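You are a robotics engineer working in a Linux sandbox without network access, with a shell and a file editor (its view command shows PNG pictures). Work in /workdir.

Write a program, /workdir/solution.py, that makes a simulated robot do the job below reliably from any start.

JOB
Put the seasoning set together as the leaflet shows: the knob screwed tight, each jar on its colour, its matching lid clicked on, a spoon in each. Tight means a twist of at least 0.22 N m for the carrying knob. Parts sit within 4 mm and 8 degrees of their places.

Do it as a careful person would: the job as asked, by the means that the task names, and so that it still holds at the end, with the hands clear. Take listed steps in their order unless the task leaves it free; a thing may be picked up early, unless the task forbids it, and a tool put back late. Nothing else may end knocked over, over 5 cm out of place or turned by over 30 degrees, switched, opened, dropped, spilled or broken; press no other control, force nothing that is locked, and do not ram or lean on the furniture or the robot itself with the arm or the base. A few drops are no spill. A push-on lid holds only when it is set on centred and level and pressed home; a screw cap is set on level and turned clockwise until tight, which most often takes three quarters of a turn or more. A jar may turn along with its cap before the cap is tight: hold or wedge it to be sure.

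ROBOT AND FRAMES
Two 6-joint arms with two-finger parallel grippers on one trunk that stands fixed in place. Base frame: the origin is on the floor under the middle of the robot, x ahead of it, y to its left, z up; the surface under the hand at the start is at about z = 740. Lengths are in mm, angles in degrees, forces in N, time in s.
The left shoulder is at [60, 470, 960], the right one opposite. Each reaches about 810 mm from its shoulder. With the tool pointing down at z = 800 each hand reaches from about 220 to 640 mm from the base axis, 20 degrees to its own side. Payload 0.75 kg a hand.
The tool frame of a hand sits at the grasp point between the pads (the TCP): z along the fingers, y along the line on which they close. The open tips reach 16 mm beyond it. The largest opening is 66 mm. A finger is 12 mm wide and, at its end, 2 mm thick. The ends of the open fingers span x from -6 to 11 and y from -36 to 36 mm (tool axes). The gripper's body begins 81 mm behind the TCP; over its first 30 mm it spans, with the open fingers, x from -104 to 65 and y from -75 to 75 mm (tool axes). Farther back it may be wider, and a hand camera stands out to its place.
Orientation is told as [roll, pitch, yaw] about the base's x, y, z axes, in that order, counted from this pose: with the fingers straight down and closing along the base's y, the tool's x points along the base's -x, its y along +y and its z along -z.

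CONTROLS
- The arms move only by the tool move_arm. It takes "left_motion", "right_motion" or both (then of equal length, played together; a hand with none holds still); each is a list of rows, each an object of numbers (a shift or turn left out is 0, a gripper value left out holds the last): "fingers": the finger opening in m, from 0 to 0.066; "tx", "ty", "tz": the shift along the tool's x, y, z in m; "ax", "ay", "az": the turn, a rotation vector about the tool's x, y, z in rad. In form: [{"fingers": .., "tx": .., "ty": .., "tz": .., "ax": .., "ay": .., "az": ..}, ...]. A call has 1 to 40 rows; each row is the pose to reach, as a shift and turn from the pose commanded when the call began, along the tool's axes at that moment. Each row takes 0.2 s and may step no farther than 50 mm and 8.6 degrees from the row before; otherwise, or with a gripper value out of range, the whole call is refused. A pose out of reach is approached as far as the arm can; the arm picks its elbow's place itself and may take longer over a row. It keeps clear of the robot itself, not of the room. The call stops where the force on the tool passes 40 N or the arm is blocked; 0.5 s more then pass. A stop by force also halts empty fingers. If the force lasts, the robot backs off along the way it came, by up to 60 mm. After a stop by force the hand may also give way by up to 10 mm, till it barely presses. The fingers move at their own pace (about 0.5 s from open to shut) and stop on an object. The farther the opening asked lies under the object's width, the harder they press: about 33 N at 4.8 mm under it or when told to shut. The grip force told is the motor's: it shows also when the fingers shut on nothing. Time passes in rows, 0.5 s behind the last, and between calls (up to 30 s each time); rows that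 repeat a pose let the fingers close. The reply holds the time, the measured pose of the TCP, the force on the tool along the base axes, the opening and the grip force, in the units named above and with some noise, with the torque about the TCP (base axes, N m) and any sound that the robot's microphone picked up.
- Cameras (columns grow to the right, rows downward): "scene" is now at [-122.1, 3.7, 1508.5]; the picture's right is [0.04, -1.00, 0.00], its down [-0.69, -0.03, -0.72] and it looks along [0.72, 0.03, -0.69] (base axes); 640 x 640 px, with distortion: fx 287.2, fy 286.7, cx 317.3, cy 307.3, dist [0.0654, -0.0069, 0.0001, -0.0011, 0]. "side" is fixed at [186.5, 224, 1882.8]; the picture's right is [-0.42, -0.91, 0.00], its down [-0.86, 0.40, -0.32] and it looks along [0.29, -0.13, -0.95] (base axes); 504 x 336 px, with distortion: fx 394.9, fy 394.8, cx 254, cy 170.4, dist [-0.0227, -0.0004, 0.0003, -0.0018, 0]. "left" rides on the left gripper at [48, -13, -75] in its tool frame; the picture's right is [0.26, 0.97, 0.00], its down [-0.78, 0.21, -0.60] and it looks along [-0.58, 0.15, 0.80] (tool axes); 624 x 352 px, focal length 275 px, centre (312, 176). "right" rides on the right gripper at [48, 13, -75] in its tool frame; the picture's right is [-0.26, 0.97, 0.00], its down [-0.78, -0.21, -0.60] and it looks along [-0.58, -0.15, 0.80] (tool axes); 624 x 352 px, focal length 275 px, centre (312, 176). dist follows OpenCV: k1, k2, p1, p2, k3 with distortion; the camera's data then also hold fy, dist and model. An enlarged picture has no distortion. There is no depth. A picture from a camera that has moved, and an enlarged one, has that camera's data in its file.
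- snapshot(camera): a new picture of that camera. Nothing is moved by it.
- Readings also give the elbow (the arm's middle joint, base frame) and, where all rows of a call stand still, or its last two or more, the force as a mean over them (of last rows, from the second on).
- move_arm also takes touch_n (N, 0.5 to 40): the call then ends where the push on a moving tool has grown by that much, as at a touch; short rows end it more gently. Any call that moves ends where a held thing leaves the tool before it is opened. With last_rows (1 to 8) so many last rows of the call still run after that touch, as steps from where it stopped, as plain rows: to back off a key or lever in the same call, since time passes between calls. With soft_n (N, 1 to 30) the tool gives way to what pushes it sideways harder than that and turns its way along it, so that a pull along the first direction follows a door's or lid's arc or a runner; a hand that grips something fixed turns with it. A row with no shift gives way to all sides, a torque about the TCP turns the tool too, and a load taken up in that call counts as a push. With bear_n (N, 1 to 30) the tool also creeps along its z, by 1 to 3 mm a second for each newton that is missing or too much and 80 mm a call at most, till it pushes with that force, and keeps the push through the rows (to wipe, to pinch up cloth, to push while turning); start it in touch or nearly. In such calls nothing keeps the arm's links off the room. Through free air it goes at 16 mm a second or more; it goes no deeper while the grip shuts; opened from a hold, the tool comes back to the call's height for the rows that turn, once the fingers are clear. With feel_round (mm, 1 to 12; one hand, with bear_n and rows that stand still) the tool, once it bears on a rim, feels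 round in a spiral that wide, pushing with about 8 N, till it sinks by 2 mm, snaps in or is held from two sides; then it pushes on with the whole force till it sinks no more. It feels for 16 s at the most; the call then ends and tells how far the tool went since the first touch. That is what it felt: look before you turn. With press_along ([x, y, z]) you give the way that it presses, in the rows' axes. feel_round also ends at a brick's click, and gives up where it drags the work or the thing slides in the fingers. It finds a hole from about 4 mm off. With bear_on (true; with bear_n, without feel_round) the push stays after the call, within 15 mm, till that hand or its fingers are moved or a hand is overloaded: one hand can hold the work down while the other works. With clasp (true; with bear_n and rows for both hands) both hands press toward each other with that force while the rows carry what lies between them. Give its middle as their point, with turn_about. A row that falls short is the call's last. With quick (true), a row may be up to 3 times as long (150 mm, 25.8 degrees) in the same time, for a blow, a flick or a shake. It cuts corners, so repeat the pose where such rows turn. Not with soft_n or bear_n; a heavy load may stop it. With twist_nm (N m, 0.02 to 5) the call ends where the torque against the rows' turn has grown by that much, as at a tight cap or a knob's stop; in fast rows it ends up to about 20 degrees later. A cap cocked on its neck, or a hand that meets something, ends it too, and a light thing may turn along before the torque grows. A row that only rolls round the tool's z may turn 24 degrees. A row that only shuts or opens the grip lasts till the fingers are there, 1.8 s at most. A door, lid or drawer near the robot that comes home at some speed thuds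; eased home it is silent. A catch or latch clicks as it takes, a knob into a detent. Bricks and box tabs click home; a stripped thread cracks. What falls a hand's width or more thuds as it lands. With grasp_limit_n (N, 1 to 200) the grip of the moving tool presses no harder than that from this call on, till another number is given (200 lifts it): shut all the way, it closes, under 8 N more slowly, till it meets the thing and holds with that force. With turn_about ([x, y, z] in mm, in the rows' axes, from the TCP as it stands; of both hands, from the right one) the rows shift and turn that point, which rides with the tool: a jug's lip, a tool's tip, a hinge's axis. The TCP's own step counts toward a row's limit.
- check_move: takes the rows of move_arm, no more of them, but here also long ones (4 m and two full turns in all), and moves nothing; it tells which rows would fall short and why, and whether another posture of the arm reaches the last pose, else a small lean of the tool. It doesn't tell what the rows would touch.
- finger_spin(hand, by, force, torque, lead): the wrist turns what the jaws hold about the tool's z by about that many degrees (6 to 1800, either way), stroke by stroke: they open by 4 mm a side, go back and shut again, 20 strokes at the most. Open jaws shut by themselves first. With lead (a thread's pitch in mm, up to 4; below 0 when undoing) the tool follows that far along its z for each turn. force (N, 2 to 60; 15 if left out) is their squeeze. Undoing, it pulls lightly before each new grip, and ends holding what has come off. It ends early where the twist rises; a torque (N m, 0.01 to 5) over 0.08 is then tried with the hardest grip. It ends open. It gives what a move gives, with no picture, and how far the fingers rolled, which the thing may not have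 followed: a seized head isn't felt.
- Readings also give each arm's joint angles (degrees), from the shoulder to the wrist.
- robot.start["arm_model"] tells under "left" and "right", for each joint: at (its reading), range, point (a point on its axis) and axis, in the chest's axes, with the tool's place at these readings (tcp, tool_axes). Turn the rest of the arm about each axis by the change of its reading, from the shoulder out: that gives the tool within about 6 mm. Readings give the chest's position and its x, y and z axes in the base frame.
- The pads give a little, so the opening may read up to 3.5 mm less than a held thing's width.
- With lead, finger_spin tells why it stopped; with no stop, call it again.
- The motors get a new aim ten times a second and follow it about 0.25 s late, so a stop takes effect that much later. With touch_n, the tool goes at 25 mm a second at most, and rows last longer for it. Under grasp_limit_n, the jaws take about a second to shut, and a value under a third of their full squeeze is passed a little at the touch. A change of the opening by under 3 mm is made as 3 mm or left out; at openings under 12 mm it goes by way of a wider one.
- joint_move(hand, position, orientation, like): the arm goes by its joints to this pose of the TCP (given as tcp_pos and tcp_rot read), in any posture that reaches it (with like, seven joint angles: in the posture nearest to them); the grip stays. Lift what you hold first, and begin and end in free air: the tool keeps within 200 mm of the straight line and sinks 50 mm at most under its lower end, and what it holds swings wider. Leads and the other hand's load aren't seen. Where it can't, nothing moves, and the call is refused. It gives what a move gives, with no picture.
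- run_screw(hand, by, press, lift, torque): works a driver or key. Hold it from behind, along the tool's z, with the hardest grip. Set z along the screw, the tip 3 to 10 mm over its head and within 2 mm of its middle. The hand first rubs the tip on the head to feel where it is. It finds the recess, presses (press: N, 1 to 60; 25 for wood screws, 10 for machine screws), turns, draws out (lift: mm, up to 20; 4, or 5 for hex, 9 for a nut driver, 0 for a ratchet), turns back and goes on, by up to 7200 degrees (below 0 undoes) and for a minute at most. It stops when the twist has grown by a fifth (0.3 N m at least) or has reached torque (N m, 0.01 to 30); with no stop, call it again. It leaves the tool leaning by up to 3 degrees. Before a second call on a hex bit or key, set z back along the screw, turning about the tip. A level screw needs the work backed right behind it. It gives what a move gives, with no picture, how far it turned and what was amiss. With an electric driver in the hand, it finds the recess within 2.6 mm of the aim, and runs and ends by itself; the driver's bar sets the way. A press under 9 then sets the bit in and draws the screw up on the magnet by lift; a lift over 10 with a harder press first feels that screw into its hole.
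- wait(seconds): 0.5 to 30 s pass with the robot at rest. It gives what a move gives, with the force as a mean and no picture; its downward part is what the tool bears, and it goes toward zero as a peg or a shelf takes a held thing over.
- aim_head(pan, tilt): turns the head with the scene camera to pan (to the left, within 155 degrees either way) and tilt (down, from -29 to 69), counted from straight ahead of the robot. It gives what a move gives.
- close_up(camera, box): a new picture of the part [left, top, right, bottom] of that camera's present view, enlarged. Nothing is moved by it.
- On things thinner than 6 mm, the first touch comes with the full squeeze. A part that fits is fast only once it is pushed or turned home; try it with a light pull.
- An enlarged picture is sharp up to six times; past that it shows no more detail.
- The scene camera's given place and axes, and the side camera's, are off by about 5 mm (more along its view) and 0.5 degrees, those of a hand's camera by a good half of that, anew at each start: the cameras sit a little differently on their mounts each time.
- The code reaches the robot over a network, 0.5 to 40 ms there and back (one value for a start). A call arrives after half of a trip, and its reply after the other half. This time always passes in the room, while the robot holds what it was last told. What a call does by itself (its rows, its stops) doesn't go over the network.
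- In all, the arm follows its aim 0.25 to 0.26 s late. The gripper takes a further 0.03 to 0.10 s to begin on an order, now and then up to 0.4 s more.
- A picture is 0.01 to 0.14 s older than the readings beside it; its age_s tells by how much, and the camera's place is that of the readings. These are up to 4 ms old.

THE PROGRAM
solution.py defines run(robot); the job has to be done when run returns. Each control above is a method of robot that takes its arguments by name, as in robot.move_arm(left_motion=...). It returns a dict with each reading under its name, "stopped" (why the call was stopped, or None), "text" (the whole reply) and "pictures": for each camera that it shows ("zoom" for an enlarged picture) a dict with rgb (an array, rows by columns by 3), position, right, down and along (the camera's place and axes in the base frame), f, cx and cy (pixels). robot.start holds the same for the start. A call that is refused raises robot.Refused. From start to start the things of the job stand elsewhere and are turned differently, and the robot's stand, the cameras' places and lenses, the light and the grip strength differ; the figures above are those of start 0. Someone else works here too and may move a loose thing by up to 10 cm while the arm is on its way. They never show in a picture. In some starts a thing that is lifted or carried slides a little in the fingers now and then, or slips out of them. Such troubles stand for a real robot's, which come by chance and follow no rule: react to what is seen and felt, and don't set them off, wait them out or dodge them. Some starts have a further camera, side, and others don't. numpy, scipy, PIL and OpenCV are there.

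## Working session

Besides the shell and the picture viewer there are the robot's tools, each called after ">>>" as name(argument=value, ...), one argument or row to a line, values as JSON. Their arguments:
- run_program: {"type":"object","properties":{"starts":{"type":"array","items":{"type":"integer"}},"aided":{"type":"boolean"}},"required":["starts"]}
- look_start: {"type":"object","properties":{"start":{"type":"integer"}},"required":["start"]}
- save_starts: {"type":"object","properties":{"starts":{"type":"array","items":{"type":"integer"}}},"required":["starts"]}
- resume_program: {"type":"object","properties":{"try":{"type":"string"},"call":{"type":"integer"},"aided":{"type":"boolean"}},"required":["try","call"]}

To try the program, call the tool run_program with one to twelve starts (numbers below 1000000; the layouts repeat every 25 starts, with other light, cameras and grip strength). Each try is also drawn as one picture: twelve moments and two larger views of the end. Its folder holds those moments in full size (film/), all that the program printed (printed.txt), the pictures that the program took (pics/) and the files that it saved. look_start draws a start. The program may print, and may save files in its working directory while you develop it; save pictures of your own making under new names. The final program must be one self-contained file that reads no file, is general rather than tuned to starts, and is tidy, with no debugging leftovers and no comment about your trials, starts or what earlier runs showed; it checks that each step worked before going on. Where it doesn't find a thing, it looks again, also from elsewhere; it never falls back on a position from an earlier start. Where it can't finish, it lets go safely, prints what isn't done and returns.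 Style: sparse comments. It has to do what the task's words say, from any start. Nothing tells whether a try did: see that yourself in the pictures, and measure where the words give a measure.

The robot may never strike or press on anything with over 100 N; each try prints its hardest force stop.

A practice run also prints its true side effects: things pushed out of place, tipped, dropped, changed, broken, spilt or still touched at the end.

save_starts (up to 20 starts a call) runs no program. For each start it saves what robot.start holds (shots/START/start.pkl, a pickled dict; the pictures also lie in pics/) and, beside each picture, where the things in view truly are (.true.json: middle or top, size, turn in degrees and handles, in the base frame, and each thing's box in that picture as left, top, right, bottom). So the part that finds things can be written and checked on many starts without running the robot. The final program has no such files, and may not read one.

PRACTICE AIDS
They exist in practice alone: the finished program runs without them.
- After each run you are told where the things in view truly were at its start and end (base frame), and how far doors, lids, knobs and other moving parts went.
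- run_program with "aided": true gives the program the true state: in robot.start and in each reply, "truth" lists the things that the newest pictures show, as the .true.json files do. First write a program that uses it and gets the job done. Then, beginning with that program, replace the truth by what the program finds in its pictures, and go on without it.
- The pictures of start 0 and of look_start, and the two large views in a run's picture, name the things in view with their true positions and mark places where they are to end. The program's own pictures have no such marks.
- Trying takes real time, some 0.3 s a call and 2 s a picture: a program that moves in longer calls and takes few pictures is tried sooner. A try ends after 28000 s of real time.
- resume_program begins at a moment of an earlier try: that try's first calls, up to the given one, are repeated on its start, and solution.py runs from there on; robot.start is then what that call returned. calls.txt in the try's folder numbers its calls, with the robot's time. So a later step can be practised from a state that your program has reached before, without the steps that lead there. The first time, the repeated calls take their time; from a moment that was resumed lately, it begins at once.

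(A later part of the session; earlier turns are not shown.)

```bash
cd /workdir; sed -n 1450,1900p solution.py
```

```text
    return pose(UP * height - R @ (0 if grip == 'knob' else 3, 0, 16 - depth), R)


def usual_grips(thing):
    return SPOON_GRIPS if thing.kind == 'spoon' else {thing.kind: TILTS}


def opening(grip, share=1.0):
    return min(GRIPS[grip][2] + share * GRIPS[grip][3], WIDE)


def crowding(clearance):
    return np.interp(clearance, (-5, 0, 2, 4, 8, 12, 18, 26), (np.inf, 40, 12, 5, 2, 0.8, 0.3, 0))


def corners(thing):
    return apply(thing.world, list(itertools.product(*zip(thing.shape.lo, thing.shape.hi))))


class Hands(Eyes):
    """What the two arms do with single things."""

    reserved = np.zeros(CELLS, bool)

    def rate(self, arm, poses, width, relief, via=(), load=0.0):
        """The cost of each pose: infinite if it, or one on the way to it, is out of reach or blocked."""
        cost = np.full(poses.shape[:-2], np.inf)
        able = np.all([arm.reaches(T) for T in (poses, *via)], 0)
        if able.any():
            cost[able] = crowding(relief.clearance(arm.outline(poses[able], width, False))) + 8 * arm.balks(poses[able])
            cost[able] += sum(strain(arm.ik(T[able]), load) for T in (poses, *via)) / 1.5
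        return cost

    def rate_take(self, arm, thing, grip, G, relief):
        T = thing.grounded @ G
        cost = self.rate(arm, T, opening(grip), relief, [shifted(T, 30 * UP)], WEIGHTS.get(grip, 0))
        cost += 2 * ~arm.reaches(backed(T, 70)) + 2.5 * thing.peered_into(apply(T, arm.mount[:3, 3]))
        cost += 5 * (grip == 'spoon' and not thing.upright) + 6 * (grip == 'cornered stem')
        return cost + (np.arccos(np.clip(-T[..., 2, 2], -1, 1)) / DEG / 30) ** 2 + (T[..., 2, 1] / 0.25) ** 2

    def rate_put(self, arm, goal, grip, G, relief):
        G = G[..., None, :, :]
        cost = self.rate(arm, goal.poses @ G, opening(grip, 0.6), relief, [goal.hovers @ G], WEIGHTS.get(grip, 0))
        return goal.costs + cost + (np.maximum(62 - arm.ik(goal.hovers @ G)[..., 2], 0) / 8) ** 2

    def around(self, thing):
        """What is in the way of taking a thing; after some failures the fingers may brush it."""
        return Relief(cv2.erode(self.heights([thing]), None, iterations=min(self.failures // 2, 2)))

    def plan(self, thing, goal, arms, grips):
        """The best arm and grasp for bringing a thing to the goal, if there is any."""
        relief, best = self.around(thing), None
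        for arm, (grip, tilts) in itertools.product(arms, grips.items()):
            G = grasps(grip, tilts)
            cost = self.varied(self.rate_take(arm, thing, grip, G, relief))
            keep = np.isfinite(cost) & (cost.argsort(1).argsort(1) < max(2, 500 // len(goal.poses) if goal else 1))
            keep &= cost < cost.min() + 15
            G, cost = G[keep], cost[keep]
            if len(G) and goal:
                cost += self.rate_put(arm, goal, grip, G, relief).min(1)
            if len(G) and cost.min() < (best.cost if best else np.inf):
                best = Plan(cost.min(), arm, grip, G[np.argmin(cost)])
        return best

    def rate_goal(self, arm, goal):
        return self.rate_put(arm, goal, arm.hold, inv(arm.held.T), self.relief())

    def room(self, without):
        """For each cell, the distance to the nearest obstacle or to the table's edge."""
        free = (self.heights(without) == 0) & ~self.reserved & (grown(1 - self.surface, 4) == 0)
        return cv2.distanceTransform(np.uint8(free), cv2.DIST_L2, 5) * CELL

    def free_places(self, thing, arm, user, stances=None):
        """Places on the table where one arm can put the thing so that the user can take it well."""
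        spots, room = GRID[::4, ::4].reshape(-1, 3), self.room(self.group(thing))
        spare = room[cells(spots)] - (40 if thing.kind == 'spoon' else thing.shape.hi[0])
        cost = np.interp(spare, (8, 15, 25, 45), (np.inf, 6, 2.5, 0)) + 0.006 * norm(spots - thing.pos)
        cost += (np.maximum(user.radial(spots) - 490, 0) / 60) ** 2 + (np.maximum(300 - spots[:, 0], 0) / 40) ** 2
        cost += (np.maximum(arm.radial(spots) - 600, 0) / 50) ** 2 + (np.maximum(300 - user.radial(spots), 0) / 30) ** 2
        cost += self.varied(8 * (user.radial(spots) > 545))
        cost[(arm.radial(spots) > 700) | (norm(spots - thing.pos) < 30 * (thing.parent is None))] = np.inf
        if stances is None:
            stances = thing.stances()[1][::2] if thing.kind == 'spoon' else flat(0, 0, TURNS[::2], 0)
        poses, costs = [], []
        for _ in range(6):
            i = np.argmin(cost)
            poses += list(shifted(stances, spots[i]))
            costs += [cost[i]] * len(stances)
            cost[norm(spots - spots[i]) < 45] = np.inf
        poses = np.array(poses)
        spare = room[cells(apply(poses, thing.shape.cloud(10.0)))].min(1)
        return Goal(poses, costs + crowding(spare - 3), shifted(poses, 25 * UP))

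    def sight(self, arm, thing, shift):
        """Measures a thing on the table, and its neighbours, from where the hand is."""
        view, last = arm.view(), thing.T
        outlines, _ = fit([(view, [thing], 2 * shift)], {thing: thing.resting(shift)}, self.things)
        if support(outlines) < 0.42:
            thing.T = last
            if thing.kind != 'stand':
                self.lose(thing)
            raise Mishap(f'the {thing.name} is not where it was')
        for other in self.others(thing) if shift > 5 else ():
            last = other.T
            if other.parent is None and norm(other.middle - thing.middle) < 70 + other.shape.radius:
                if refine([view], other, self.others(other), 5) < FOUND + 0.1:
                    other.T = last

    def play(self, arm, amount):
        """How the held thing may have moved between the fingers."""
        thing = arm.held
        basis = freedom((amount, 0.25, amount), (0.3, amount, 0.3 + amount / 4))
        return thing.unturned(adjoint(inv(thing.T) @ pose(PADS)) @ basis)

    def holds(self, arm):
        return abs(arm.width - GRIPS[arm.hold][2] + 1.2) < (2.4 if 'stem' in arm.hold else 3.5)

    def find_swing(self, arm, views):
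        """Where a view does not bear out the hold, tries whether the thing has swung or slid far; tells if so."""
        thing, last = arm.held, arm.held.T
        watched = views[-1].camera is not arm.camera

        def agreement():
            outlines = [Outline(view, thing, self.things) for view in views]
            return min(o.support() * ramp(o.view.inside(o.uv).sum(), 10, 35) for o in outlines)

        turns = (10, 20, 32, 45, 60, 75) if thing.kind == 'spoon' else (10, 20, 32, 45, 60)
        guesses = [pose(PADS, rot(1, sign * turn)) @ pose(-PADS) @ last for turn in turns for sign in (1, -1)]
        guesses += [backed(last, slide) for slide in (7, -7, 13, -13, 19, -19) if watched]
        results = [(max(agreement() + 0.15, 0.5 if watched else 0.65), last)]
        for thing.T in guesses if agreement() < (0.4 if watched else 0.45) else ():
            for amount in (4, 1.5):
                fit([(view, [thing], 2 * amount + 1) for view in views], {thing: self.play(arm, amount)}, self.things)
            results.append((agreement(), thing.T))
        thing.T = max(results, key=lambda r: r[0])[1]
        return thing.T is not last

    def check_hold(self, arm):
        """Makes sure that the thing is still in the fingers and sees how it sits there; tells whether it has swung."""
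        thing, before, results = arm.held, arm.held.T, []
        if not self.holds(arm):
            raise Mishap(f'the {thing.name} is not in the hand')
        view = arm.view()
        for amount, radius, trusted in ((0.8, 0, 0.18), (4, 9, 0)):
            thing.T = before
            outlines, _ = fit([(view, [thing], radius)], {thing: self.play(arm, amount)}, self.things)
            results.append((support(outlines) + trusted, thing.T))
        thing.T = max(results, key=lambda r: r[0])[1]
        return self.find_swing(arm, [view])

    def close_on(self, arm, thing, grip, G):
        """Goes the last stretch to the grasp and shuts the fingers; tries less deep if they meet a wider part."""
        arm.trim()
        for back in (0, 5):
            T = backed(thing.world @ G, back)
            arm.move(T, 12)
            miss = (inv(arm.tool.T) @ T)[:3, 3]
            arm.grip(0)
            arm.hold, width = grip, arm.width
            if self.holds(arm):
                return shifted(inv(G), miss * (1, 0, 1))
            arm.grip(opening(grip))
            if not 0 < width - GRIPS[grip][2] < 9 or grip != 'spoon':
                break
        arm.move(backed(T, 30), 15)
        thing.doubtful = True
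        raise Mishap(f'the fingers missed the {thing.name}')

    def pull(self, arm, thing):
        """The freest way to slide a heavy thing in to where the shoulder can lift it."""
        turns, heights = np.arange(-40, 41, 10.0), self.heights(self.group(thing))
        inward = unit((arm.shoulder - thing.pos) * (1, 1, 0)) * max(arm.radial(thing.pos) - 625, 0)
        ways = rot(2, turns) @ inward / np.cos(turns * DEG)[:, None]
        room = cv2.distanceTransform(np.uint8(heights == 0), cv2.DIST_L2, 5) * CELL
        spare = np.minimum(room[cells(apply(thing.world, thing.shape.cloud(10.0)) + ways[:, None])], 12)
        return ways[np.argmax(spare.min(1) + 10 * spare.mean(1) - np.abs(turns) / 20)]

    def pick(self, thing, plan):
        """Looks at the thing and lifts it as planned. Does nothing more if the look shows the plan to be poor."""
        _, arm, grip, G = plan
        self.park(arm.other)
        before = self.rate_take(arm, thing, grip, G, self.around(thing))
        self.look_at(arm, thing, np.array([shifted(backed(thing.world @ G, back), UP * rise)
                                           for rise in (0, 25, 50, 80) for back in (70, 100, 130, 40, 10)]))
        self.sight(arm, thing, 10)
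        if self.rate_take(arm, thing, grip, G, self.around(thing)) > before + 6:
            return False
        T = thing.world @ G
        self.travel(arm, backed(T, 35) if arm.reaches(backed(T, 35)) else shifted(T, 30 * UP), opening(grip))
        if 'stem' not in grip:
            self.sight(arm, thing, 3)
        thing.T = self.close_on(arm, thing, grip, G)
        thing.parent, arm.held, arm.load = arm.tool, thing, WEIGHTS.get(grip, 0)
        arm.lift(25, aside=self.pull(arm, thing) if grip == 'stand' else 0)
        self.check_hold(arm)
        return True

    def release(self, arm, parent=None):
        thing, arm.load = arm.held, 0
        arm.rest()
        thing.attach(parent)
        arm.held = None
        arm.grip(opening(arm.hold, 0.6))

    def stand_off(self, arm, T):
        """A pose straight behind this one from which the hand can travel, clear of the other arm."""
        poses = np.array([backed(T, back) for back in range(70, 161, 30)])
        return poses[np.argmax(arm.other.gap(arm.outline(poses, WIDE)))]

    def plan_handover(self, giver, goal):
        """Where the giver should hold the thing out, and how the other hand should take it for the goal."""
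        thing, taker, grip = giver.held, giver.other, giver.held.kind
        G = grasps(grip, (0,) if grip == 'knob' else TILTS if grip == 'spoon' else STEEP)[:, ::2].reshape(-1, 4, 4)
        giving = cKDTree(apply(inv(thing.T), gripper_points(opening(giver.hold, 0.6))))
        gap = giving.query(apply(G, gripper_points(opening(grip))))[0].min(1)
        cost = crowding(gap - 3) + (np.arccos(-G[:, 2, 2].clip(-1, 1)) / DEG / 25) ** 2
        G, cost = G[np.argsort(cost)[:60]], np.sort(cost)[:60]
        cost += self.rate_put(taker, goal, grip, G, self.relief()).min(1)
        grid = np.array(list(itertools.product(TURNS[::2], range(15, 100, 20), TURNS[::2])), float)
        R = rot(2, grid[:, 0]) @ rot(1, 180 - grid[:, 1]) @ rot(2, grid[:, 2])
        spots = np.array(list(itertools.product((340, 420), (-60, 0, 60), (1010, 1060))), float)
        offers = pose(spots[:, None], R).reshape(-1, 4, 4)
        offers = offers[giver.reaches(offers) & giver.reaches(backed(offers, 160))]

        def awkward(arm, T):
            return strain(arm.ik(T)) + 12 * np.maximum(arm.sign * T[..., 1, 2] + 0.3, 0)

        offers = offers[np.argsort(awkward(giver, offers))[:2500]]
        takes = (offers @ thing.T)[:, None] @ G
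        cost = cost + awkward(giver, offers)[:, None] + awkward(taker, takes)
        cost += 4 * np.maximum(takes[..., 2, 2] + 0.3, 0)
        cost[~(taker.reaches(takes) & taker.reaches(backed(takes, 160)))] = np.inf
        i, k = np.unravel_index(np.argmin(self.varied(cost)), cost.shape)
        if not np.isfinite(cost[i, k]):
            raise Mishap(f'the {thing.name} cannot be passed to the other hand')
        return offers[i], G[k]

    def reach_for(self, taker, G):
        """Brings the open hand up to what the other one holds out; backs away if that has swung. Tells which."""
        giver, thing = taker.other, taker.other.held
        start = self.stand_off(taker, thing.world @ G)
        self.travel(taker, start, WIDE)
        for back, width in ((60, WIDE), (28, opening(thing.kind))):
            taker.move(backed(thing.world @ G, back), 15, width)
            view = taker.view()
            view.blockers = list(taker.fingers.values())
            fit([(view, [thing, *giver.fingers.values()], back / 5)],
                {giver.tool: freedom(back / 15, 0.7), thing: self.play(giver, 0.7)}, giver.body)
            view.blockers += giver.body
            if self.find_swing(giver, [view]):
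                taker.move(start, 15)
                self.park(taker)
                return False
        return True

    def hand_over(self, giver, goal):
        thing, taker = giver.held, giver.other
        for _ in range(4):
            offer, G = self.plan_handover(giver, goal)
            self.travel(giver, offer)
            if not self.check_hold(giver) and self.reach_for(taker, G):
                break
        else:
            raise Mishap(f'the {thing.name} keeps swinging in the fingers')
        grasped = self.close_on(taker, thing, thing.kind, G)
        self.release(giver, taker.tool)
        thing.T, taker.held, taker.load = grasped, thing, WEIGHTS.get(thing.kind, 0)
        giver.move(self.stand_off(giver, giver.fk(giver.goal)), 20)
        self.park(giver)
        self.check_hold(taker)
        return taker

    def carry(self, arm, goal):
        """Brings the held thing over that pose of the goal which suits the hold; tells which it is."""
        for _ in range(3):
            cost = self.rate_goal(arm, goal)
            if not np.isfinite(cost.min()):
                break
            self.travel(arm, goal.hovers[np.argmin(cost)] @ inv(arm.held.T))
            if not self.check_hold(arm):
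                return np.argmin(cost)
        raise Mishap(f'the {arm.held.name} cannot be put down as it is held')

    def set_down(self, arm, goal):
        thing, target = arm.held, goal.poses[self.carry(arm, goal)]
        arm.trim()
        arm.move(shifted(target @ inv(thing.T), -2 * UP), 8)
        self.release(arm)
        thing.T = shifted(target, (thing.pos - target[:3, 3]) * (1, 1, 0))
        arm.lift(25)

    def put_aside(self, arm):
        """Frees the hand if there is room: rests the thing properly if the hold allows, else lowers it as it hangs."""
        thing, goal = arm.held, self.free_places(arm.held, arm, arm)
        if np.isfinite(self.rate_goal(arm, goal).min()):
            self.set_down(arm, goal)
        elif thing.kind not in PERIODS:
            tilts = np.array([0.0, 25, 45, -25, -45])[:, None]
            tools = pose(R=rot(2, TURNS[::4]) @ rot(1, 180 - tilts)).reshape(-1, 4, 4)
            hanging = tools @ thing.T
            lowest = np.minimum(apply(hanging, thing.shape.cloud(5.0))[..., 2].min(1) - 2,
                                apply(tools, gripper_points(WIDE))[..., 2].min(1) - 12)
            stances = shifted(hanging, -apply(hanging, thing.shape.middle) * (1, 1, 0) - np.outer(lowest, UP))
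            goal = self.free_places(thing, arm, arm, stances)
            self.set_down(arm, goal._replace(costs=goal.costs + apply(goal.poses, thing.shape.middle)[:, 2] / 3))
            self.lose(thing)

    def relocate(self, thing, user, depth=0):
        """Puts the thing where the user can take it easily, standing it up if it has fallen over."""
        for _ in range(3):
            self.make_sure_of(thing)
            goals = {arm: self.free_places(thing, arm, user) for arm in self.arms}
            grips = usual_grips(thing)
            plans = [p for arm, goal in goals.items() if (p := self.plan(thing, goal, [arm], grips))]
            if thing.fallen and (p := self.plan(thing, None, self.arms, {thing.kind + ' foot': UNDER})):
                plans.append(p._replace(cost=p.cost + 20))
            if not plans:
                break
            plan = min(plans, key=lambda p: p.cost)
            if self.pick(thing, plan):
                arm = plan.arm if plan.grip in grips else self.hand_over(plan.arm, goals[plan.arm.other])
                return self.set_down(arm, goals[arm])
        if depth or not self.failures:
            thing.doubtful = True
            raise Mishap(f'the {thing.name} cannot be taken where it is')
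        self.free_up(thing)

    def grip_cost(self, thing, without=()):
        """How hard it would be for any hand to take the thing, were those others not there."""
        grips = {thing.kind + ' foot': UNDER} if thing.fallen else usual_grips(thing)
        things, self.things = self.things, [t for t in self.things if t not in without]
        plan = self.plan(thing, None, self.arms, grips)
        self.things = things
        return plan.cost if plan else np.inf

    def free_up(self, thing):
        """Makes room to grip a thing: moves a part next to it away if that helps, else nudges it."""
        near = [t for t in self.others(thing)
                if t.parent is None and t.kind not in PERIODS and norm(t.middle - thing.middle) < 130]
        if not near or self.failures % 4 == 0 or self.grip_cost(thing, near) > 30:
            return self.nudge(thing)
        other = min(near, key=lambda t: self.varied(norm(t.middle - thing.middle) / 10 - t.shape.hi[2] / 10))
        self.relocate(other, min(self.arms, key=lambda a: a.radial(other.pos)), 1)

    def nudge(self, thing):
        """Pushes a thing slowly with shut fingers to where it can be gripped."""
        last, middle, points = thing.T, thing.middle, apply(thing.grounded, thing.shape.cloud())
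        before, after, brink = self.around(None), self.around(thing), blur(1 - self.surface, 6)
        R = (rot(2, TURNS[::4]) @ rot(1, 180 - np.arange(-45.0, 46, 15)[:, None])).reshape(-1, 3, 3)
        top, pushes = points[:, 2].max(), []
        for way, by in itertools.product(rot(2, TURNS[::2]) @ (1, 0, 0), (40, 70)):
            thing.T = shifted(last, by * way)
            blocked = any(after.heights[cells(points + step * way)].any() for step in (40, by))
            blocked |= brink[cells(thing.middle)] > brink[cells(middle)] + 0.05
            gain = np.inf if blocked else self.grip_cost(thing) + by / 20
            thing.T = last
            for arm, (level, gap) in itertools.product(self.arms, (((2 * TABLE + top) / 3, 10), (top - 6, 5))):
                behind = ((points[points[:, 2] > level] - middle) @ way).min() - gap
                starts = pose(np.r_[(middle + behind * way)[:2], level] - R @ (3, 0, 16), R)
                ends = shifted(starts, (by + gap) * way)
                cost = self.rate(arm, starts, 0, before, [shifted(starts, 50 * UP)]) + self.rate(arm, ends, 0, after)
                pushes.append((self.varied(gain + cost.min() - gap), arm, starts[cost.argmin()], by * way, gap * way))
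        cost, arm, start, shift, gap = min(pushes, key=lambda push: push[0])
        thing.doubtful = True
        if not np.isfinite(cost):
            raise Mishap(f'the {thing.name} can be neither taken nor pushed')
        self.park(arm.other)
        self.travel(arm, shifted(start, 50 * UP), 0)
        for height in (12, 0):
            arm.trim()
            arm.move(shifted(start, height * UP), 8)
        arm.move(shifted(start, shift + gap), 2)
        thing.T = shifted(last, shift)
        arm.lift(50, aside=-gap)

    def make_sure_of(self, thing):
        self.locate(thing)
        if thing.doubtful and thing.kind not in PERIODS:
            self.examine(thing)

    def fetch(self, thing, goal, arms, tilts, limit=14):
        """Gets the thing into one of these hands, held so that it can go to the goal."""
        for moves in range(6):
            if self.holder(thing):
                return self.holder(thing)
            self.make_sure_of(thing)
            plan = self.plan(thing, goal, arms, {thing.kind: tilts})
            lying_spoon = thing.kind == 'spoon' and not thing.upright
            if plan and plan.cost < limit + 8 * moves:
                self.pick(thing, plan)
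            elif lying_spoon and (plan := self.plan(thing, None, [self.left], SPOON_GRIPS)) and 'stem' in plan.grip:
                if self.pick(thing, plan):
                    self.hand_over(plan.arm, goal)
            else:
                user = min(arms, key=lambda a: a.radial(thing.pos))
                self.relocate(thing, user.other if thing.kind == 'spoon' else user)
        raise Mishap(f'there is no good way to take the {thing.name}')


# ---------------------------------------------------------------- the job

# How high each part ends on what carries it, and how far above that it meets its opening.
LEVELS = {'short spacer': (PLATE_TOP, 132.5), 'guard': (PLATE_TOP + 22, 110.5), 'long spacer': (PLATE_TOP + 50, 82.5),
          'knob': (PLATE_TOP + 120, 12.5), 'jar': (SEAT_FLOOR, 32.8), 'lid': (60.7, 9.3), 'spoon': (-41, 55)}
SIDES = np.arange(0, 360, 90)
TIGHT, PRESSES = 0.43, (11, 7, 15)


class Job(Hands):
    def __init__(self, robot):
        super().__init__(robot)
        self.stock = [Thing(kind) for kind in ('stand', 'rack', 'guard', 'peg board')]
        self.stock += [Thing(kind, None, colour) for kind in ('lid', 'jar') for colour in COLOURS]
        self.stock += [Thing(kind) for kind in ('knob', 'long spacer') + ('spoon',) * 4 + ('short spacer',)]
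        self.parts = {thing.name: thing for thing in self.stock}
        self.spoons = [thing for thing in self.stock if thing.kind == 'spoon']
        self.stand, self.guard, self.seats = self.parts['stand'], self.parts['guard'], {}
        self.gathered = self.stationed = self.tight = False

    def look_round(self):
        """Finds the things afresh, calibrates the arms on them and maps what else is in the way."""
        self.park(*self.arms)
        self.things, self.missing, self.head = [], list(self.stock), None
        for thing in self.stock:
            thing.doubtful, thing.lost_at, thing.not_at = False, None, []
        view = self.overview()
        self.surface = table_top(view)
        self.take_stock(view)
        if self.stand not in self.things:
            raise Mishap('the stand is nowhere to be seen')
        self.clutter = map_clutter(view, [], self.things)
        for arm in self.arms:
            arm.adjust(np.zeros(6))
            self.calibrate_camera(arm)
        views = self.calibrate_arms(self.stand, view)
        marks = {thing: thing.pos for thing in self.things if thing.kind in ('stand', 'guard')}
        view = self.survey()
        if any(norm(thing.pos - place) > 7 for thing, place in marks.items()):
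            raise Mishap('things were moved meanwhile')
        for each in views:
            self.take_stock(each, FOUND + 0.08)
        self.missing = [t for t in self.missing if t.kind not in ('rack', 'peg board')]
        self.surface, self.clutter = table_top(view), map_clutter(view, views, self.things)
        self.read_seats(views + [view])

    def read_seats(self, views):
        """Tells which seat has which colour; what was seen before stands unless these views say otherwise."""
        disc = Shape().turned([(17, SEAT_FLOOR - 1), (17, SEAT_FLOOR + 1)]).core_and_halo()[0]
        shares = {(colour, seat): shown(views, colour, apply(self.stand.T, disc + (*seat, 0)))
                  + 0.08 * (self.seats.get(colour) == seat) for colour in COLOURS for seat in SEATS}
        order = max(itertools.permutations(SEATS), key=lambda seats: sum(map(shares.get, zip(COLOURS, seats))))
```

```bash
cd /workdir; sed -n 1900,2349p solution.py
```

```text
        order = max(itertools.permutations(SEATS), key=lambda seats: sum(map(shares.get, zip(COLOURS, seats))))
        self.seats = dict(zip(COLOURS, order))

    def gather(self):
        """Hunts for the parts that are hidden from the head, and looks closer at doubtful ones."""
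        for _ in range(2):
            if self.missing:
                self.hunt(list(self.missing), self.survey(), all)
            unfound = len(self.missing)
            for thing in [t for t in self.things if t.doubtful and t.kind not in PERIODS]:
                with contextlib.suppress(Mishap):
                    self.examine(thing)
            if len(self.missing) == unfound:
                break
        self.gathered = True

    def in_the_way(self, station, margin=32):
        loose = [t for t in self.things if t.kind not in PERIODS and t.parent is None]
        return [t for t in loose if np.abs(apply(inv(station) @ t.T, t.shape.cloud(7.0))[:, :2]).max(1).min()
                < 83 + min(margin, 17 if t.kind in ('spoon', 'short spacer') else 32)]

    def choose_station(self):
        """A place for the stand where the right hand reaches it from straight above, and the left one at a slant."""
        self.reserved = np.zeros(CELLS, bool)
        room = self.room([t for t in self.things if t.kind not in PERIODS] + [self.stand])
        plate = self.stand.shape.cloud(10.0)

        def cost(T):
            right, left = self.right.radial(T[:3, 3]), self.left.radial(T[:3, 3])
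            reach = (max(right - 495, 0) / 14) ** 2 + (max(left - 660, 0) / 18) ** 2
            spare = room[cells(apply(T, plate))].min()
            askew = abs(wrap(heading(T[:3, 0]) - heading(T[:3, 3] - self.right.shoulder), 90)) / 15
            return reach + askew + np.interp(spare, (0, 6, 15, 30), (100, 6, 1, 0)) + 0.7 * len(self.in_the_way(T))

        return min((flat(x, y, heading(np.array([x, y, 0]) - self.right.shoulder) + turn) for turn in (0, 22, 45, 67)
                    for x in range(320, 470, 10) for y in range(-200, -10, 10)), key=cost)

    def bring_stand(self):
        """Clears a place within good reach and moves the stand there."""
        stand = self.stand
        if not self.holder(stand):
            self.locate(stand)
            self.station = self.choose_station()
        arm = min(self.arms, key=lambda a: max(a.radial(stand.pos), 730) + a.sign)
        pulled = shifted(stand.world, self.pull(arm, stand))
        self.reserved = np.any([np.abs(apply(inv(T), GRID)[..., :2]).max(-1) < 112 for T in (self.station, pulled)], 0)
        for thing in dict.fromkeys(self.in_the_way(self.station) + self.in_the_way(pulled, 3)):
            self.relocate(thing, self.left if thing.kind == 'spoon' else self.right)
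        poses = self.station @ flat(0, 0, SIDES, 0)
        goal = Goal(poses, np.zeros(4), shifted(poses, 28 * UP))
        self.set_down(self.fetch(stand, goal, [arm], TILTS, np.inf), goal)
        self.reserved = np.abs(apply(inv(self.station), GRID)[..., :2]).max(-1) < 112
        self.read_seats([self.survey()])
        self.stationed = True

    def watch(self, arm, point):
        """Brings the idle arm's camera to see, from the side, what the other holds over this point."""
        poses, cost = self.viewpoints(arm, point, 270, (35, 45, 55, 65))
        cameras, held = (poses @ arm.camera.T)[:, :3, 3], arm.other.held
        parallel = np.abs(unit((point - cameras)[:, :2]) @ unit((point - arm.other.camera.pos)[:2]))
        cost += 2 * parallel - 3 * poses[:, 2, 2]
        points = apply(held.world, held.shape.cloud(held.shape.radius / 3))
        points, bodies = np.vstack([points, points - 25 * UP]), self.built() + arm.other.body
        seen = np.array([view.visible(points, bodies, -1.0).mean() for view in map(arm.view_from, poses)])
        if len(poses):
            self.travel(arm, poses[np.argmin(cost - 6 * seen)], WIDE)
        return len(poses) > 0

    def built(self):
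        return self.group(self.stand)

    def level_stand(self):
        """Lays the stand's model flat again, and tells how it may have moved."""
        self.stand.T = flat(*self.stand.pos[:2], heading(self.stand.T[:3, 0]))
        free = {self.stand: freedom((4, 4, 1.5), (0.25, 0.25, 1.5))}
        if self.guard.parent is self.stand:
            free[self.guard] = freedom((0.2, 0.2, 0.1), (0.2, 0.2, 1))
        return free

    def measure(self, arm, place, watched):
        """Measures the held thing and its place together, by one camera or both."""
        thing, other = arm.held, arm.other
        views, free = [arm.view()], {**self.level_stand(), thing: self.play(arm, 1.0)}
        if place.parent is not self.stand:
            free[place.parent] = freedom((0.6, 0.6, 0.2), (0.3, 0.3, 0))
        if watched:
            views.append(other.view(np.vstack([corners(self.stand), corners(thing)])))
            free[other.tool] = freedom(3, 0.5)
        groups = [(view, bodies, 8) for view in views for bodies in (self.built(), [thing])]
        outlines, _ = fit(groups, free, self.things)
        if self.find_swing(arm, views):
            outlines, _ = fit(groups, {**free, thing: self.play(arm, 1.0)}, self.things)
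        if min(support([o for o in outlines if (o.body is thing) == held]) for held in (True, False)) < 0.35:
            raise Mishap(f'the {thing.name} or the stand does not look as it should')

    def lower(self, arm, place, height, pace, aside=(0, 0, 0)):
        """Brings the held thing to that height over its place."""
        arm.move(shifted(backed(place.world, -height), aside) @ inv(arm.held.T), pace)

    def sink(self, arm, place, *stages, play=7):
        """Lowers the held thing to each height at its pace, as long as it goes down freely."""
        for height, pace in stages:
            self.lower(arm, place, height, pace)
            if arm.miss(arm.held.T[:3, 3])[2] > play:
                raise Mishap(f'the {arm.held.name} is held up on its way in')

    def work_in(self, arm, place, height, play):
        """Moves a thing that rests on a rim about, till it is within that play of its height; tells whether it is."""
        thing = arm.held
        aim = backed(place.world, -height) @ inv(thing.T)
        if thing.kind == 'knob':
            paths = [aim @ thing.T @ flat(0, 0, 20 * np.sin(np.pi * eased(9)), 0) @ inv(thing.T)]
        else:
            paths = [shifted(aim, rot(2, np.arange(k, k + 180, 22.5)) @ (1.2 + k / 240, 0, 0))
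                     for k in range(0, 900, 180) if thing.kind != 'spoon']
        for k, path in enumerate(paths):
            if arm.miss(thing.T[:3, 3])[2] < play and (k or thing.kind != 'knob'):
                break
            arm.follow(arm.ik(path))
        return arm.miss(thing.T[:3, 3])[2] < play

    def enter(self, arm, place):
        """Lowers the held thing into the opening of its place; tries again where it catches."""
        thing, entry = arm.held, LEVELS[arm.held.kind][1]
        depth, play = {'jar': (13, 5), 'lid': (9, 6)}.get(thing.kind, (9, 5))
        watched = self.watch(arm.other, apply(place.world, (entry - 20) * UP))
        for aside in ((0, 0), (0, 0), (-2, 0), (2, 0), (0, 2), (0, -2)):
            aside = rot(2, arm.q[0]) @ (*aside, 0)
            self.measure(arm, place, watched)
            for height in (16, 10, 5):
                self.lower(arm, place, entry + height, 3, aside)
                arm.trim(thing.T[:3, 3], 0.8 if height > 10 else 0.6)
                if height == 10:
                    self.measure(arm, place, watched)
            self.lower(arm, place, entry - depth, 1.2, aside)
            if self.work_in(arm, Frame(shifted(place.world, aside)), entry - depth, play):
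                return
            arm.lift(28 + depth, 12)
        raise Mishap(f'the {thing.name} does not go in')

    def bring(self, thing, carrier, arms, tilts=STEEP, drops=(0,)):
        """Fetches a part and starts it into its place; returns the arm, the place and how far it may drop there."""
        level, entry = LEVELS[thing.kind]
        spot = rot(2, self.skew() / 2)[:2, :2] @ self.seats[thing.colour] if thing.kind == 'jar' else (0, 0)
        turn, drop = np.array(list(itertools.product(SIDES if thing is self.guard else TURNS, drops)), float).T
        places = flat(*spot, turn, level)
        poses = carrier.world @ places
        goal = Goal(shifted(poses, np.outer(drop, UP)), drop / 12, shifted(poses, (entry + 28) * UP))
        arm = self.fetch(thing, goal, arms, tilts)
        thing.place = Frame(places[0], carrier)
        i = self.carry(arm, goal)
        place = Frame(places[i], carrier)
        self.enter(arm, place)
        return arm, place, drop[i]

    def inspect(self, view, thing, shift=2.0, turn=2.0):
        """Measures a part on the stand; tells how well each body then agrees with the picture."""
        free = {**self.level_stand(), thing: thing.unturned(freedom(shift, (2, 2, turn)))}
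        outlines, _ = fit([(view, self.built(), 6), (view, [thing], 2 * shift)], free, self.things)
        return {body: support([o for o in outlines if o.body is body]) for body in self.built()}

    def confirm(self, arm, thing, place):
        """Checks that the part sits in its place, from several sides if in doubt. If not, it counts as loose again."""
        for look in range(3):
            thing.T = place
            if look:
                self.look_at(arm, thing)
            seen = self.inspect(arm.view(), thing)[thing] > 0.42
            if seen and norm((thing.T - place)[:3, 3]) < 6.5 and angle_between(thing.T[:3, 2], UP) < 7:
                thing.T = pose(place[:3, 3], rot(2, heading(thing.T[:3, 0])))
                return
        if seen:
            thing.attach(None)
        else:
            self.lose(thing)
        raise Mishap(f'the {thing.name} is not in its place')

    def leave(self, arm, place):
        thing = arm.held
        self.release(arm, place.parent)
        thing.T = place.T
        arm.lift(55)
        self.confirm(arm, thing, place.T)

    def thread(self, thing):
        """Slides a spacer or the guard down the post."""
        arms = self.arms if thing is self.guard else [self.right]
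        tilts = {'guard': TILTS, 'short spacer': STEEP + (36,), 'long spacer': (0, 10, 20, -10, -20, -30)}[thing.kind]
        arm, place, drop = self.bring(thing, self.stand, arms, tilts, (0, 12, 24, 36, 48))
        self.sink(arm, place, (drop + 10, 20), play=10)
        arm.trim(thing.T[:3, 3])
        self.sink(arm, place, (drop - 1, 4), play=10)
        self.leave(arm, place)

    def skew(self):
        return wrap(heading(self.guard.T[:3, 0]), 90)

    def measure_skew(self, arm):
        """Measures how the guard and the stand under it are turned, trying other turns where they look wrong."""
        view, stand, guard = arm.view(), self.stand, self.guard
        for part in (guard, stand):
            last, skew, results = stand.T, heading(guard.T[:3, 0]), []
            for turn in sorted(range(-42, 43, 7), key=abs):
                stand.T = last @ flat(0, 0, -turn * (part is stand), 0)
                guard.T = flat(0, 0, skew + turn, LEVELS['guard'][0])
                results.append((self.inspect(view, guard, 0.5, 3)[part], stand.T, guard.T))
                if results[-1][0] > 0.68:
                    break
            score, stand.T, guard.T = max(results, key=lambda r: r[0])
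            guard.T = flat(0, 0, heading(guard.T[:3, 0]), LEVELS['guard'][0])
            if score < 0.42:
                raise Mishap(f'the {part.name} does not look as it should')

    def square_guard(self):
        """Nudges the guard near a corner with shut fingers until its holes are over the seats."""
        arm, guard = self.right, self.guard
        for _ in range(4):
            if abs(self.skew()) < 1.2:
                return
            self.park(arm.other)
            way = np.sign(self.skew())
            R = rot(2, 90 * way) @ TOOL_DOWN
            beside, touch = (flat(0, 0, SIDES, 0) @ pose((x, -68 * way, 13), R) for x in (96, 89))
            side = np.argmin(self.varied(self.rate(arm, guard.world @ beside, 0, self.relief([guard, self.stand]))))
            self.travel(arm, shifted(guard.world @ beside[side], 35 * UP), 0)
            self.measure_skew(arm)
            pivot, turn = guard.world, 0
            for T in (beside[side], touch[side]):
                arm.trim()
                arm.move(pivot @ T, 8)
            for _ in range(5):
                skew = self.skew()
                if skew * way < 0.6:
                    break
                arm.follow(arm.ik(pivot @ flat(0, 0, turn - skew * eased(abs(skew) / 1.2), 0) @ touch[side]))
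                turn, guard.T = turn - skew, guard.T @ flat(0, 0, -skew, 0)
                self.measure_skew(arm)
            arm.move(pivot @ flat(0, 0, turn, 0) @ beside[side], 8)
            arm.lift(50)
            self.measure_skew(arm)
        raise Mishap('the guard does not stay over the seats')

    def regrip_knob(self, knob, start=-160):
        """Turns the open hand back and shuts it centred on the knob; tells how far the knob has yet to go."""
        arm = self.right

        def grasp():
            return np.r_[arm.ik(pose(apply(knob.world, (0, 0, 32)), TOOL_DOWN))[:5], start]

        if not arm.synced or norm(arm.tool.pos - knob.middle) > 30:
            self.travel(arm, shifted(arm.fk(grasp()), 40 * UP), opening('knob', 0.8))
            arm.move(arm.fk(grasp()), 10)
        arm.roll(start, 22)
        view = arm.view()
        if self.track(view, self.stand, 20) < 0.45:
            raise Mishap('the stand does not look as it should')
        free = {**self.level_stand(), knob: freedom((0.2, 0.2, 1.5), (0.3, 0.3, 0))}
        fit([(view, self.built(), 0)], free, self.things)
        for _ in range(2):
            arm.follow([grasp()])
            arm.trim()
        arm.follow([grasp()])
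        arm.grip(0)
        arm.hold = 'knob'
        if not self.holds(arm):
            raise Mishap('the fingers missed the knob')
        return knob.T[2, 3] - LEVELS['knob'][0]

    def let_go_of_knob(self):
        arm = self.right
        arm.load = 0
        arm.rest()
        arm.grip(opening('knob', 0.8))

    def tighten(self):
        """Turns the snug knob on in small steps; tells the greatest twist that it took."""
        arm, twists = self.right, [0]
        while max(twists) < TIGHT and len(twists) < 16:
            arm.roll(arm.goal[5] + 4, 3)
            twists.append(arm.twist)
        return max(twists)

    def screw(self, knob):
        """Screws the knob down stroke by stroke, bearing on the stand so that it does not turn along."""
        arm, snug, tries = self.right, False, 0
        if knob.parent is not self.stand:
            self.square_guard()
            self.bring(knob, self.stand, [arm], (0,))
            self.release(arm, self.stand)
            knob.T = flat(0, 0, 0, knob.T[2, 3])
        for _ in range(20):
            left = self.regrip_knob(knob)
            if abs(self.skew()) > (3 if snug else 2) and left < 2.6:
                self.let_go_of_knob()
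                if left < 0.7:
                    self.regrip_knob(knob, 0)
                    arm.press(10)
                    arm.roll(-150, 9)
                    self.let_go_of_knob()
                self.square_guard()
                snug = False
                continue
            arm.press(PRESSES[tries % len(PRESSES)])
            if snug:
                twist = self.tighten()
                snug, self.tight = twist > 0.2, twist > max(TIGHT - 0.05 * tries, 0.28)
                tries += snug
            else:
                snug = arm.roll(160, 9 if left < 2 else 14, twist_nm=0.15)
            self.let_go_of_knob()
            if self.tight:
                arm.lift(40)
                self.track(arm.view(), self.stand, 20)
                return self.confirm(arm, knob, flat(0, 0, 0, LEVELS['knob'][0]))
        raise Mishap('the knob does not get tight')

    def seat(self, jar):
        arm, place, _ = self.bring(jar, self.stand, [self.right])
        self.sink(arm, place, (9, 4), (-2, 2))
        self.leave(arm, place)

    def cap(self, lid):
        """Sets the lid on its jar and presses harder and harder until it is heard to snap."""
        arm = self.right
        arm.clicked = False
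        _, place, _ = self.bring(lid, self.parts[lid.colour + ' jar'], [arm])
        for force in (6, 11, 16, 20):
            stopped = arm.press(force)
            if arm.clicked:
                return self.leave(arm, place)
            if stopped:
                break
        arm.load = 0
        arm.rest()
        raise Mishap(f'the {lid.name} does not snap on')

    def add_spoon(self, lid):
        loose = self.locate(*[s for s in self.spoons if self.stand not in s.chain()])
        spoon = min(loose, key=lambda s: self.left.radial(s.pos))
        arm, place, _ = self.bring(spoon, lid, [self.right], TILTS)
        self.sink(arm, place, (35, 5), (24, 5), (12, 5))
        arm.trim(apply(spoon.T, 50 * UP))
        self.sink(arm, place, (0, 3))
        self.leave(arm, place)

    def review(self):
        """Looks the finished set over once more."""
        self.park(self.left)
        for spoon in [t for t in self.built() if t.kind == 'spoon']:
            self.look_at(self.right, spoon)
            self.confirm(self.right, spoon, spoon.T)

    def steps(self):
        """What is left to do, in the leaflet's order."""
        built, lids = self.built(), [self.parts[colour + ' lid'] for colour in COLOURS]
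        stack = [self.parts[name] for name in ('short spacer', 'guard', 'long spacer')]
        jars = [self.parts[colour + ' jar'] for colour in COLOURS]
        return ([('finding the stand', self.look_round)] * (not self.seats)
                + [('finding the parts', self.gather)] * (not self.gathered)
                + [('moving the stand', self.bring_stand)] * (not self.stationed)
                + [(t.name, lambda t=t: self.thread(t)) for t in stack if t not in built]
                + [('knob', lambda: self.screw(self.parts['knob']))] * (not self.tight)
                + [(t.name, lambda t=t: self.seat(t)) for t in jars if t not in built]
                + [(t.name, lambda t=t: self.cap(t)) for t in lids if t not in built]
                + [(f'spoon in the {t.colour} jar', lambda t=t: self.add_spoon(t)) for t in lids
                   if len(self.group(t)) < 2])

    def check_landing(self, thing):
        """Sees whether a part that left the fingers near its place has dropped into it."""
        arm, place, scores = self.right, thing.place, []
        rests = backed(place.T, -{'knob': 7.5, 'lid': 2}.get(thing.kind, 0))
        self.park(arm.other)
        self.missing.remove(thing)
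        self.things.append(thing)
        thing.T, thing.parent = rests, place.parent
        with contextlib.suppress(Mishap):
            for _ in range(2):
                self.look_at(arm, thing)
                if thing is self.guard:
                    self.measure_skew(arm)
                view, (colour, shape) = arm.view(), next(iter(thing.looks.items()))
                score = self.inspect(view, thing)[thing]
                score += shown([view], colour, apply(thing.world, shape.core_and_halo()[0]), self.others(thing)) / 2
                scores.append(score * (norm((thing.T - rests)[:3, 3]) < 6.5 and angle_between(thing.T[:3, 2], UP) < 7))
                thing.T = pose(rests[:3, 3], rot(2, heading(thing.T[:3, 0])))
        if sum(scores) < 1.4:
            return self.lose(thing)
        thing.doubtful = False
        if thing.kind == 'lid':
            thing.attach(place.parent if arm.clicked else None)

    def recover(self):
        """Frees the hands after a mishap and looks at how things stand."""
        for arm in self.arms:
            if arm.held and not self.holds(arm):
                self.lose(arm.held)
                arm.held = None
            arm.load = WEIGHTS.get(arm.hold, 0) if arm.held else 0
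            if arm.hold and not arm.held and 2 < arm.width < GRIPS[arm.hold][2] + 5:
                arm.grip(opening(arm.hold, 0.6))
        for arm in self.arms:
            if not arm.held and norm(arm.tool.pos - arm.other.tool.pos) < 130 and arm.tool.pos[2] > TABLE + 200:
                arm.move(self.stand_off(arm, arm.fk(arm.goal)), 20)
        for arm in self.arms:
            if arm.held:
                self.park(arm.other)
                self.put_aside(arm)
        for thing in list(self.missing):
            if thing.place and thing.lost_at is not None and norm((thing.lost_at - thing.place.pos)[:2]) < 100:
                self.check_landing(thing)
        if self.seats:
            self.survey()
        far = self.right.radial(self.stand.pos) > 540 or self.left.radial(self.stand.pos) > 720
        if self.seats and far and self.parts['long spacer'] not in self.built():
            self.stationed = False

    def assemble(self):
        """Works through the steps, trying each again after mishaps; tells whether all were done."""
        failures, upset = collections.Counter(), False
        while max(failures.values(), default=0) < 10:
            name, step = (self.steps() + [('the last check', self.review)])[0]
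            self.failures = failures[name]
            try:
                if upset:
                    self.recover()
                else:
                    step()
                    if step == self.review:
                        return True
                upset = False
            except Exception as mishap:
                print(f'Trouble with {name}: {mishap}.')
                failures[name] += 1
                upset = True
        return False

    def withdraw(self):
        """Puts down what is still held, and takes the hands away."""
        for _ in range(3):
            with contextlib.suppress(Mishap, self.robot.Refused):
                if any(arm.held for arm in self.arms):
                    self.recover()
                return self.park(*self.arms)


def run(robot):
    job = Job(robot)
    done = job.assemble()
    job.withdraw()
    print('The set is assembled.' if done else f'Not done: {", ".join(n for n, _ in job.steps()) or "the last check"}.')
```

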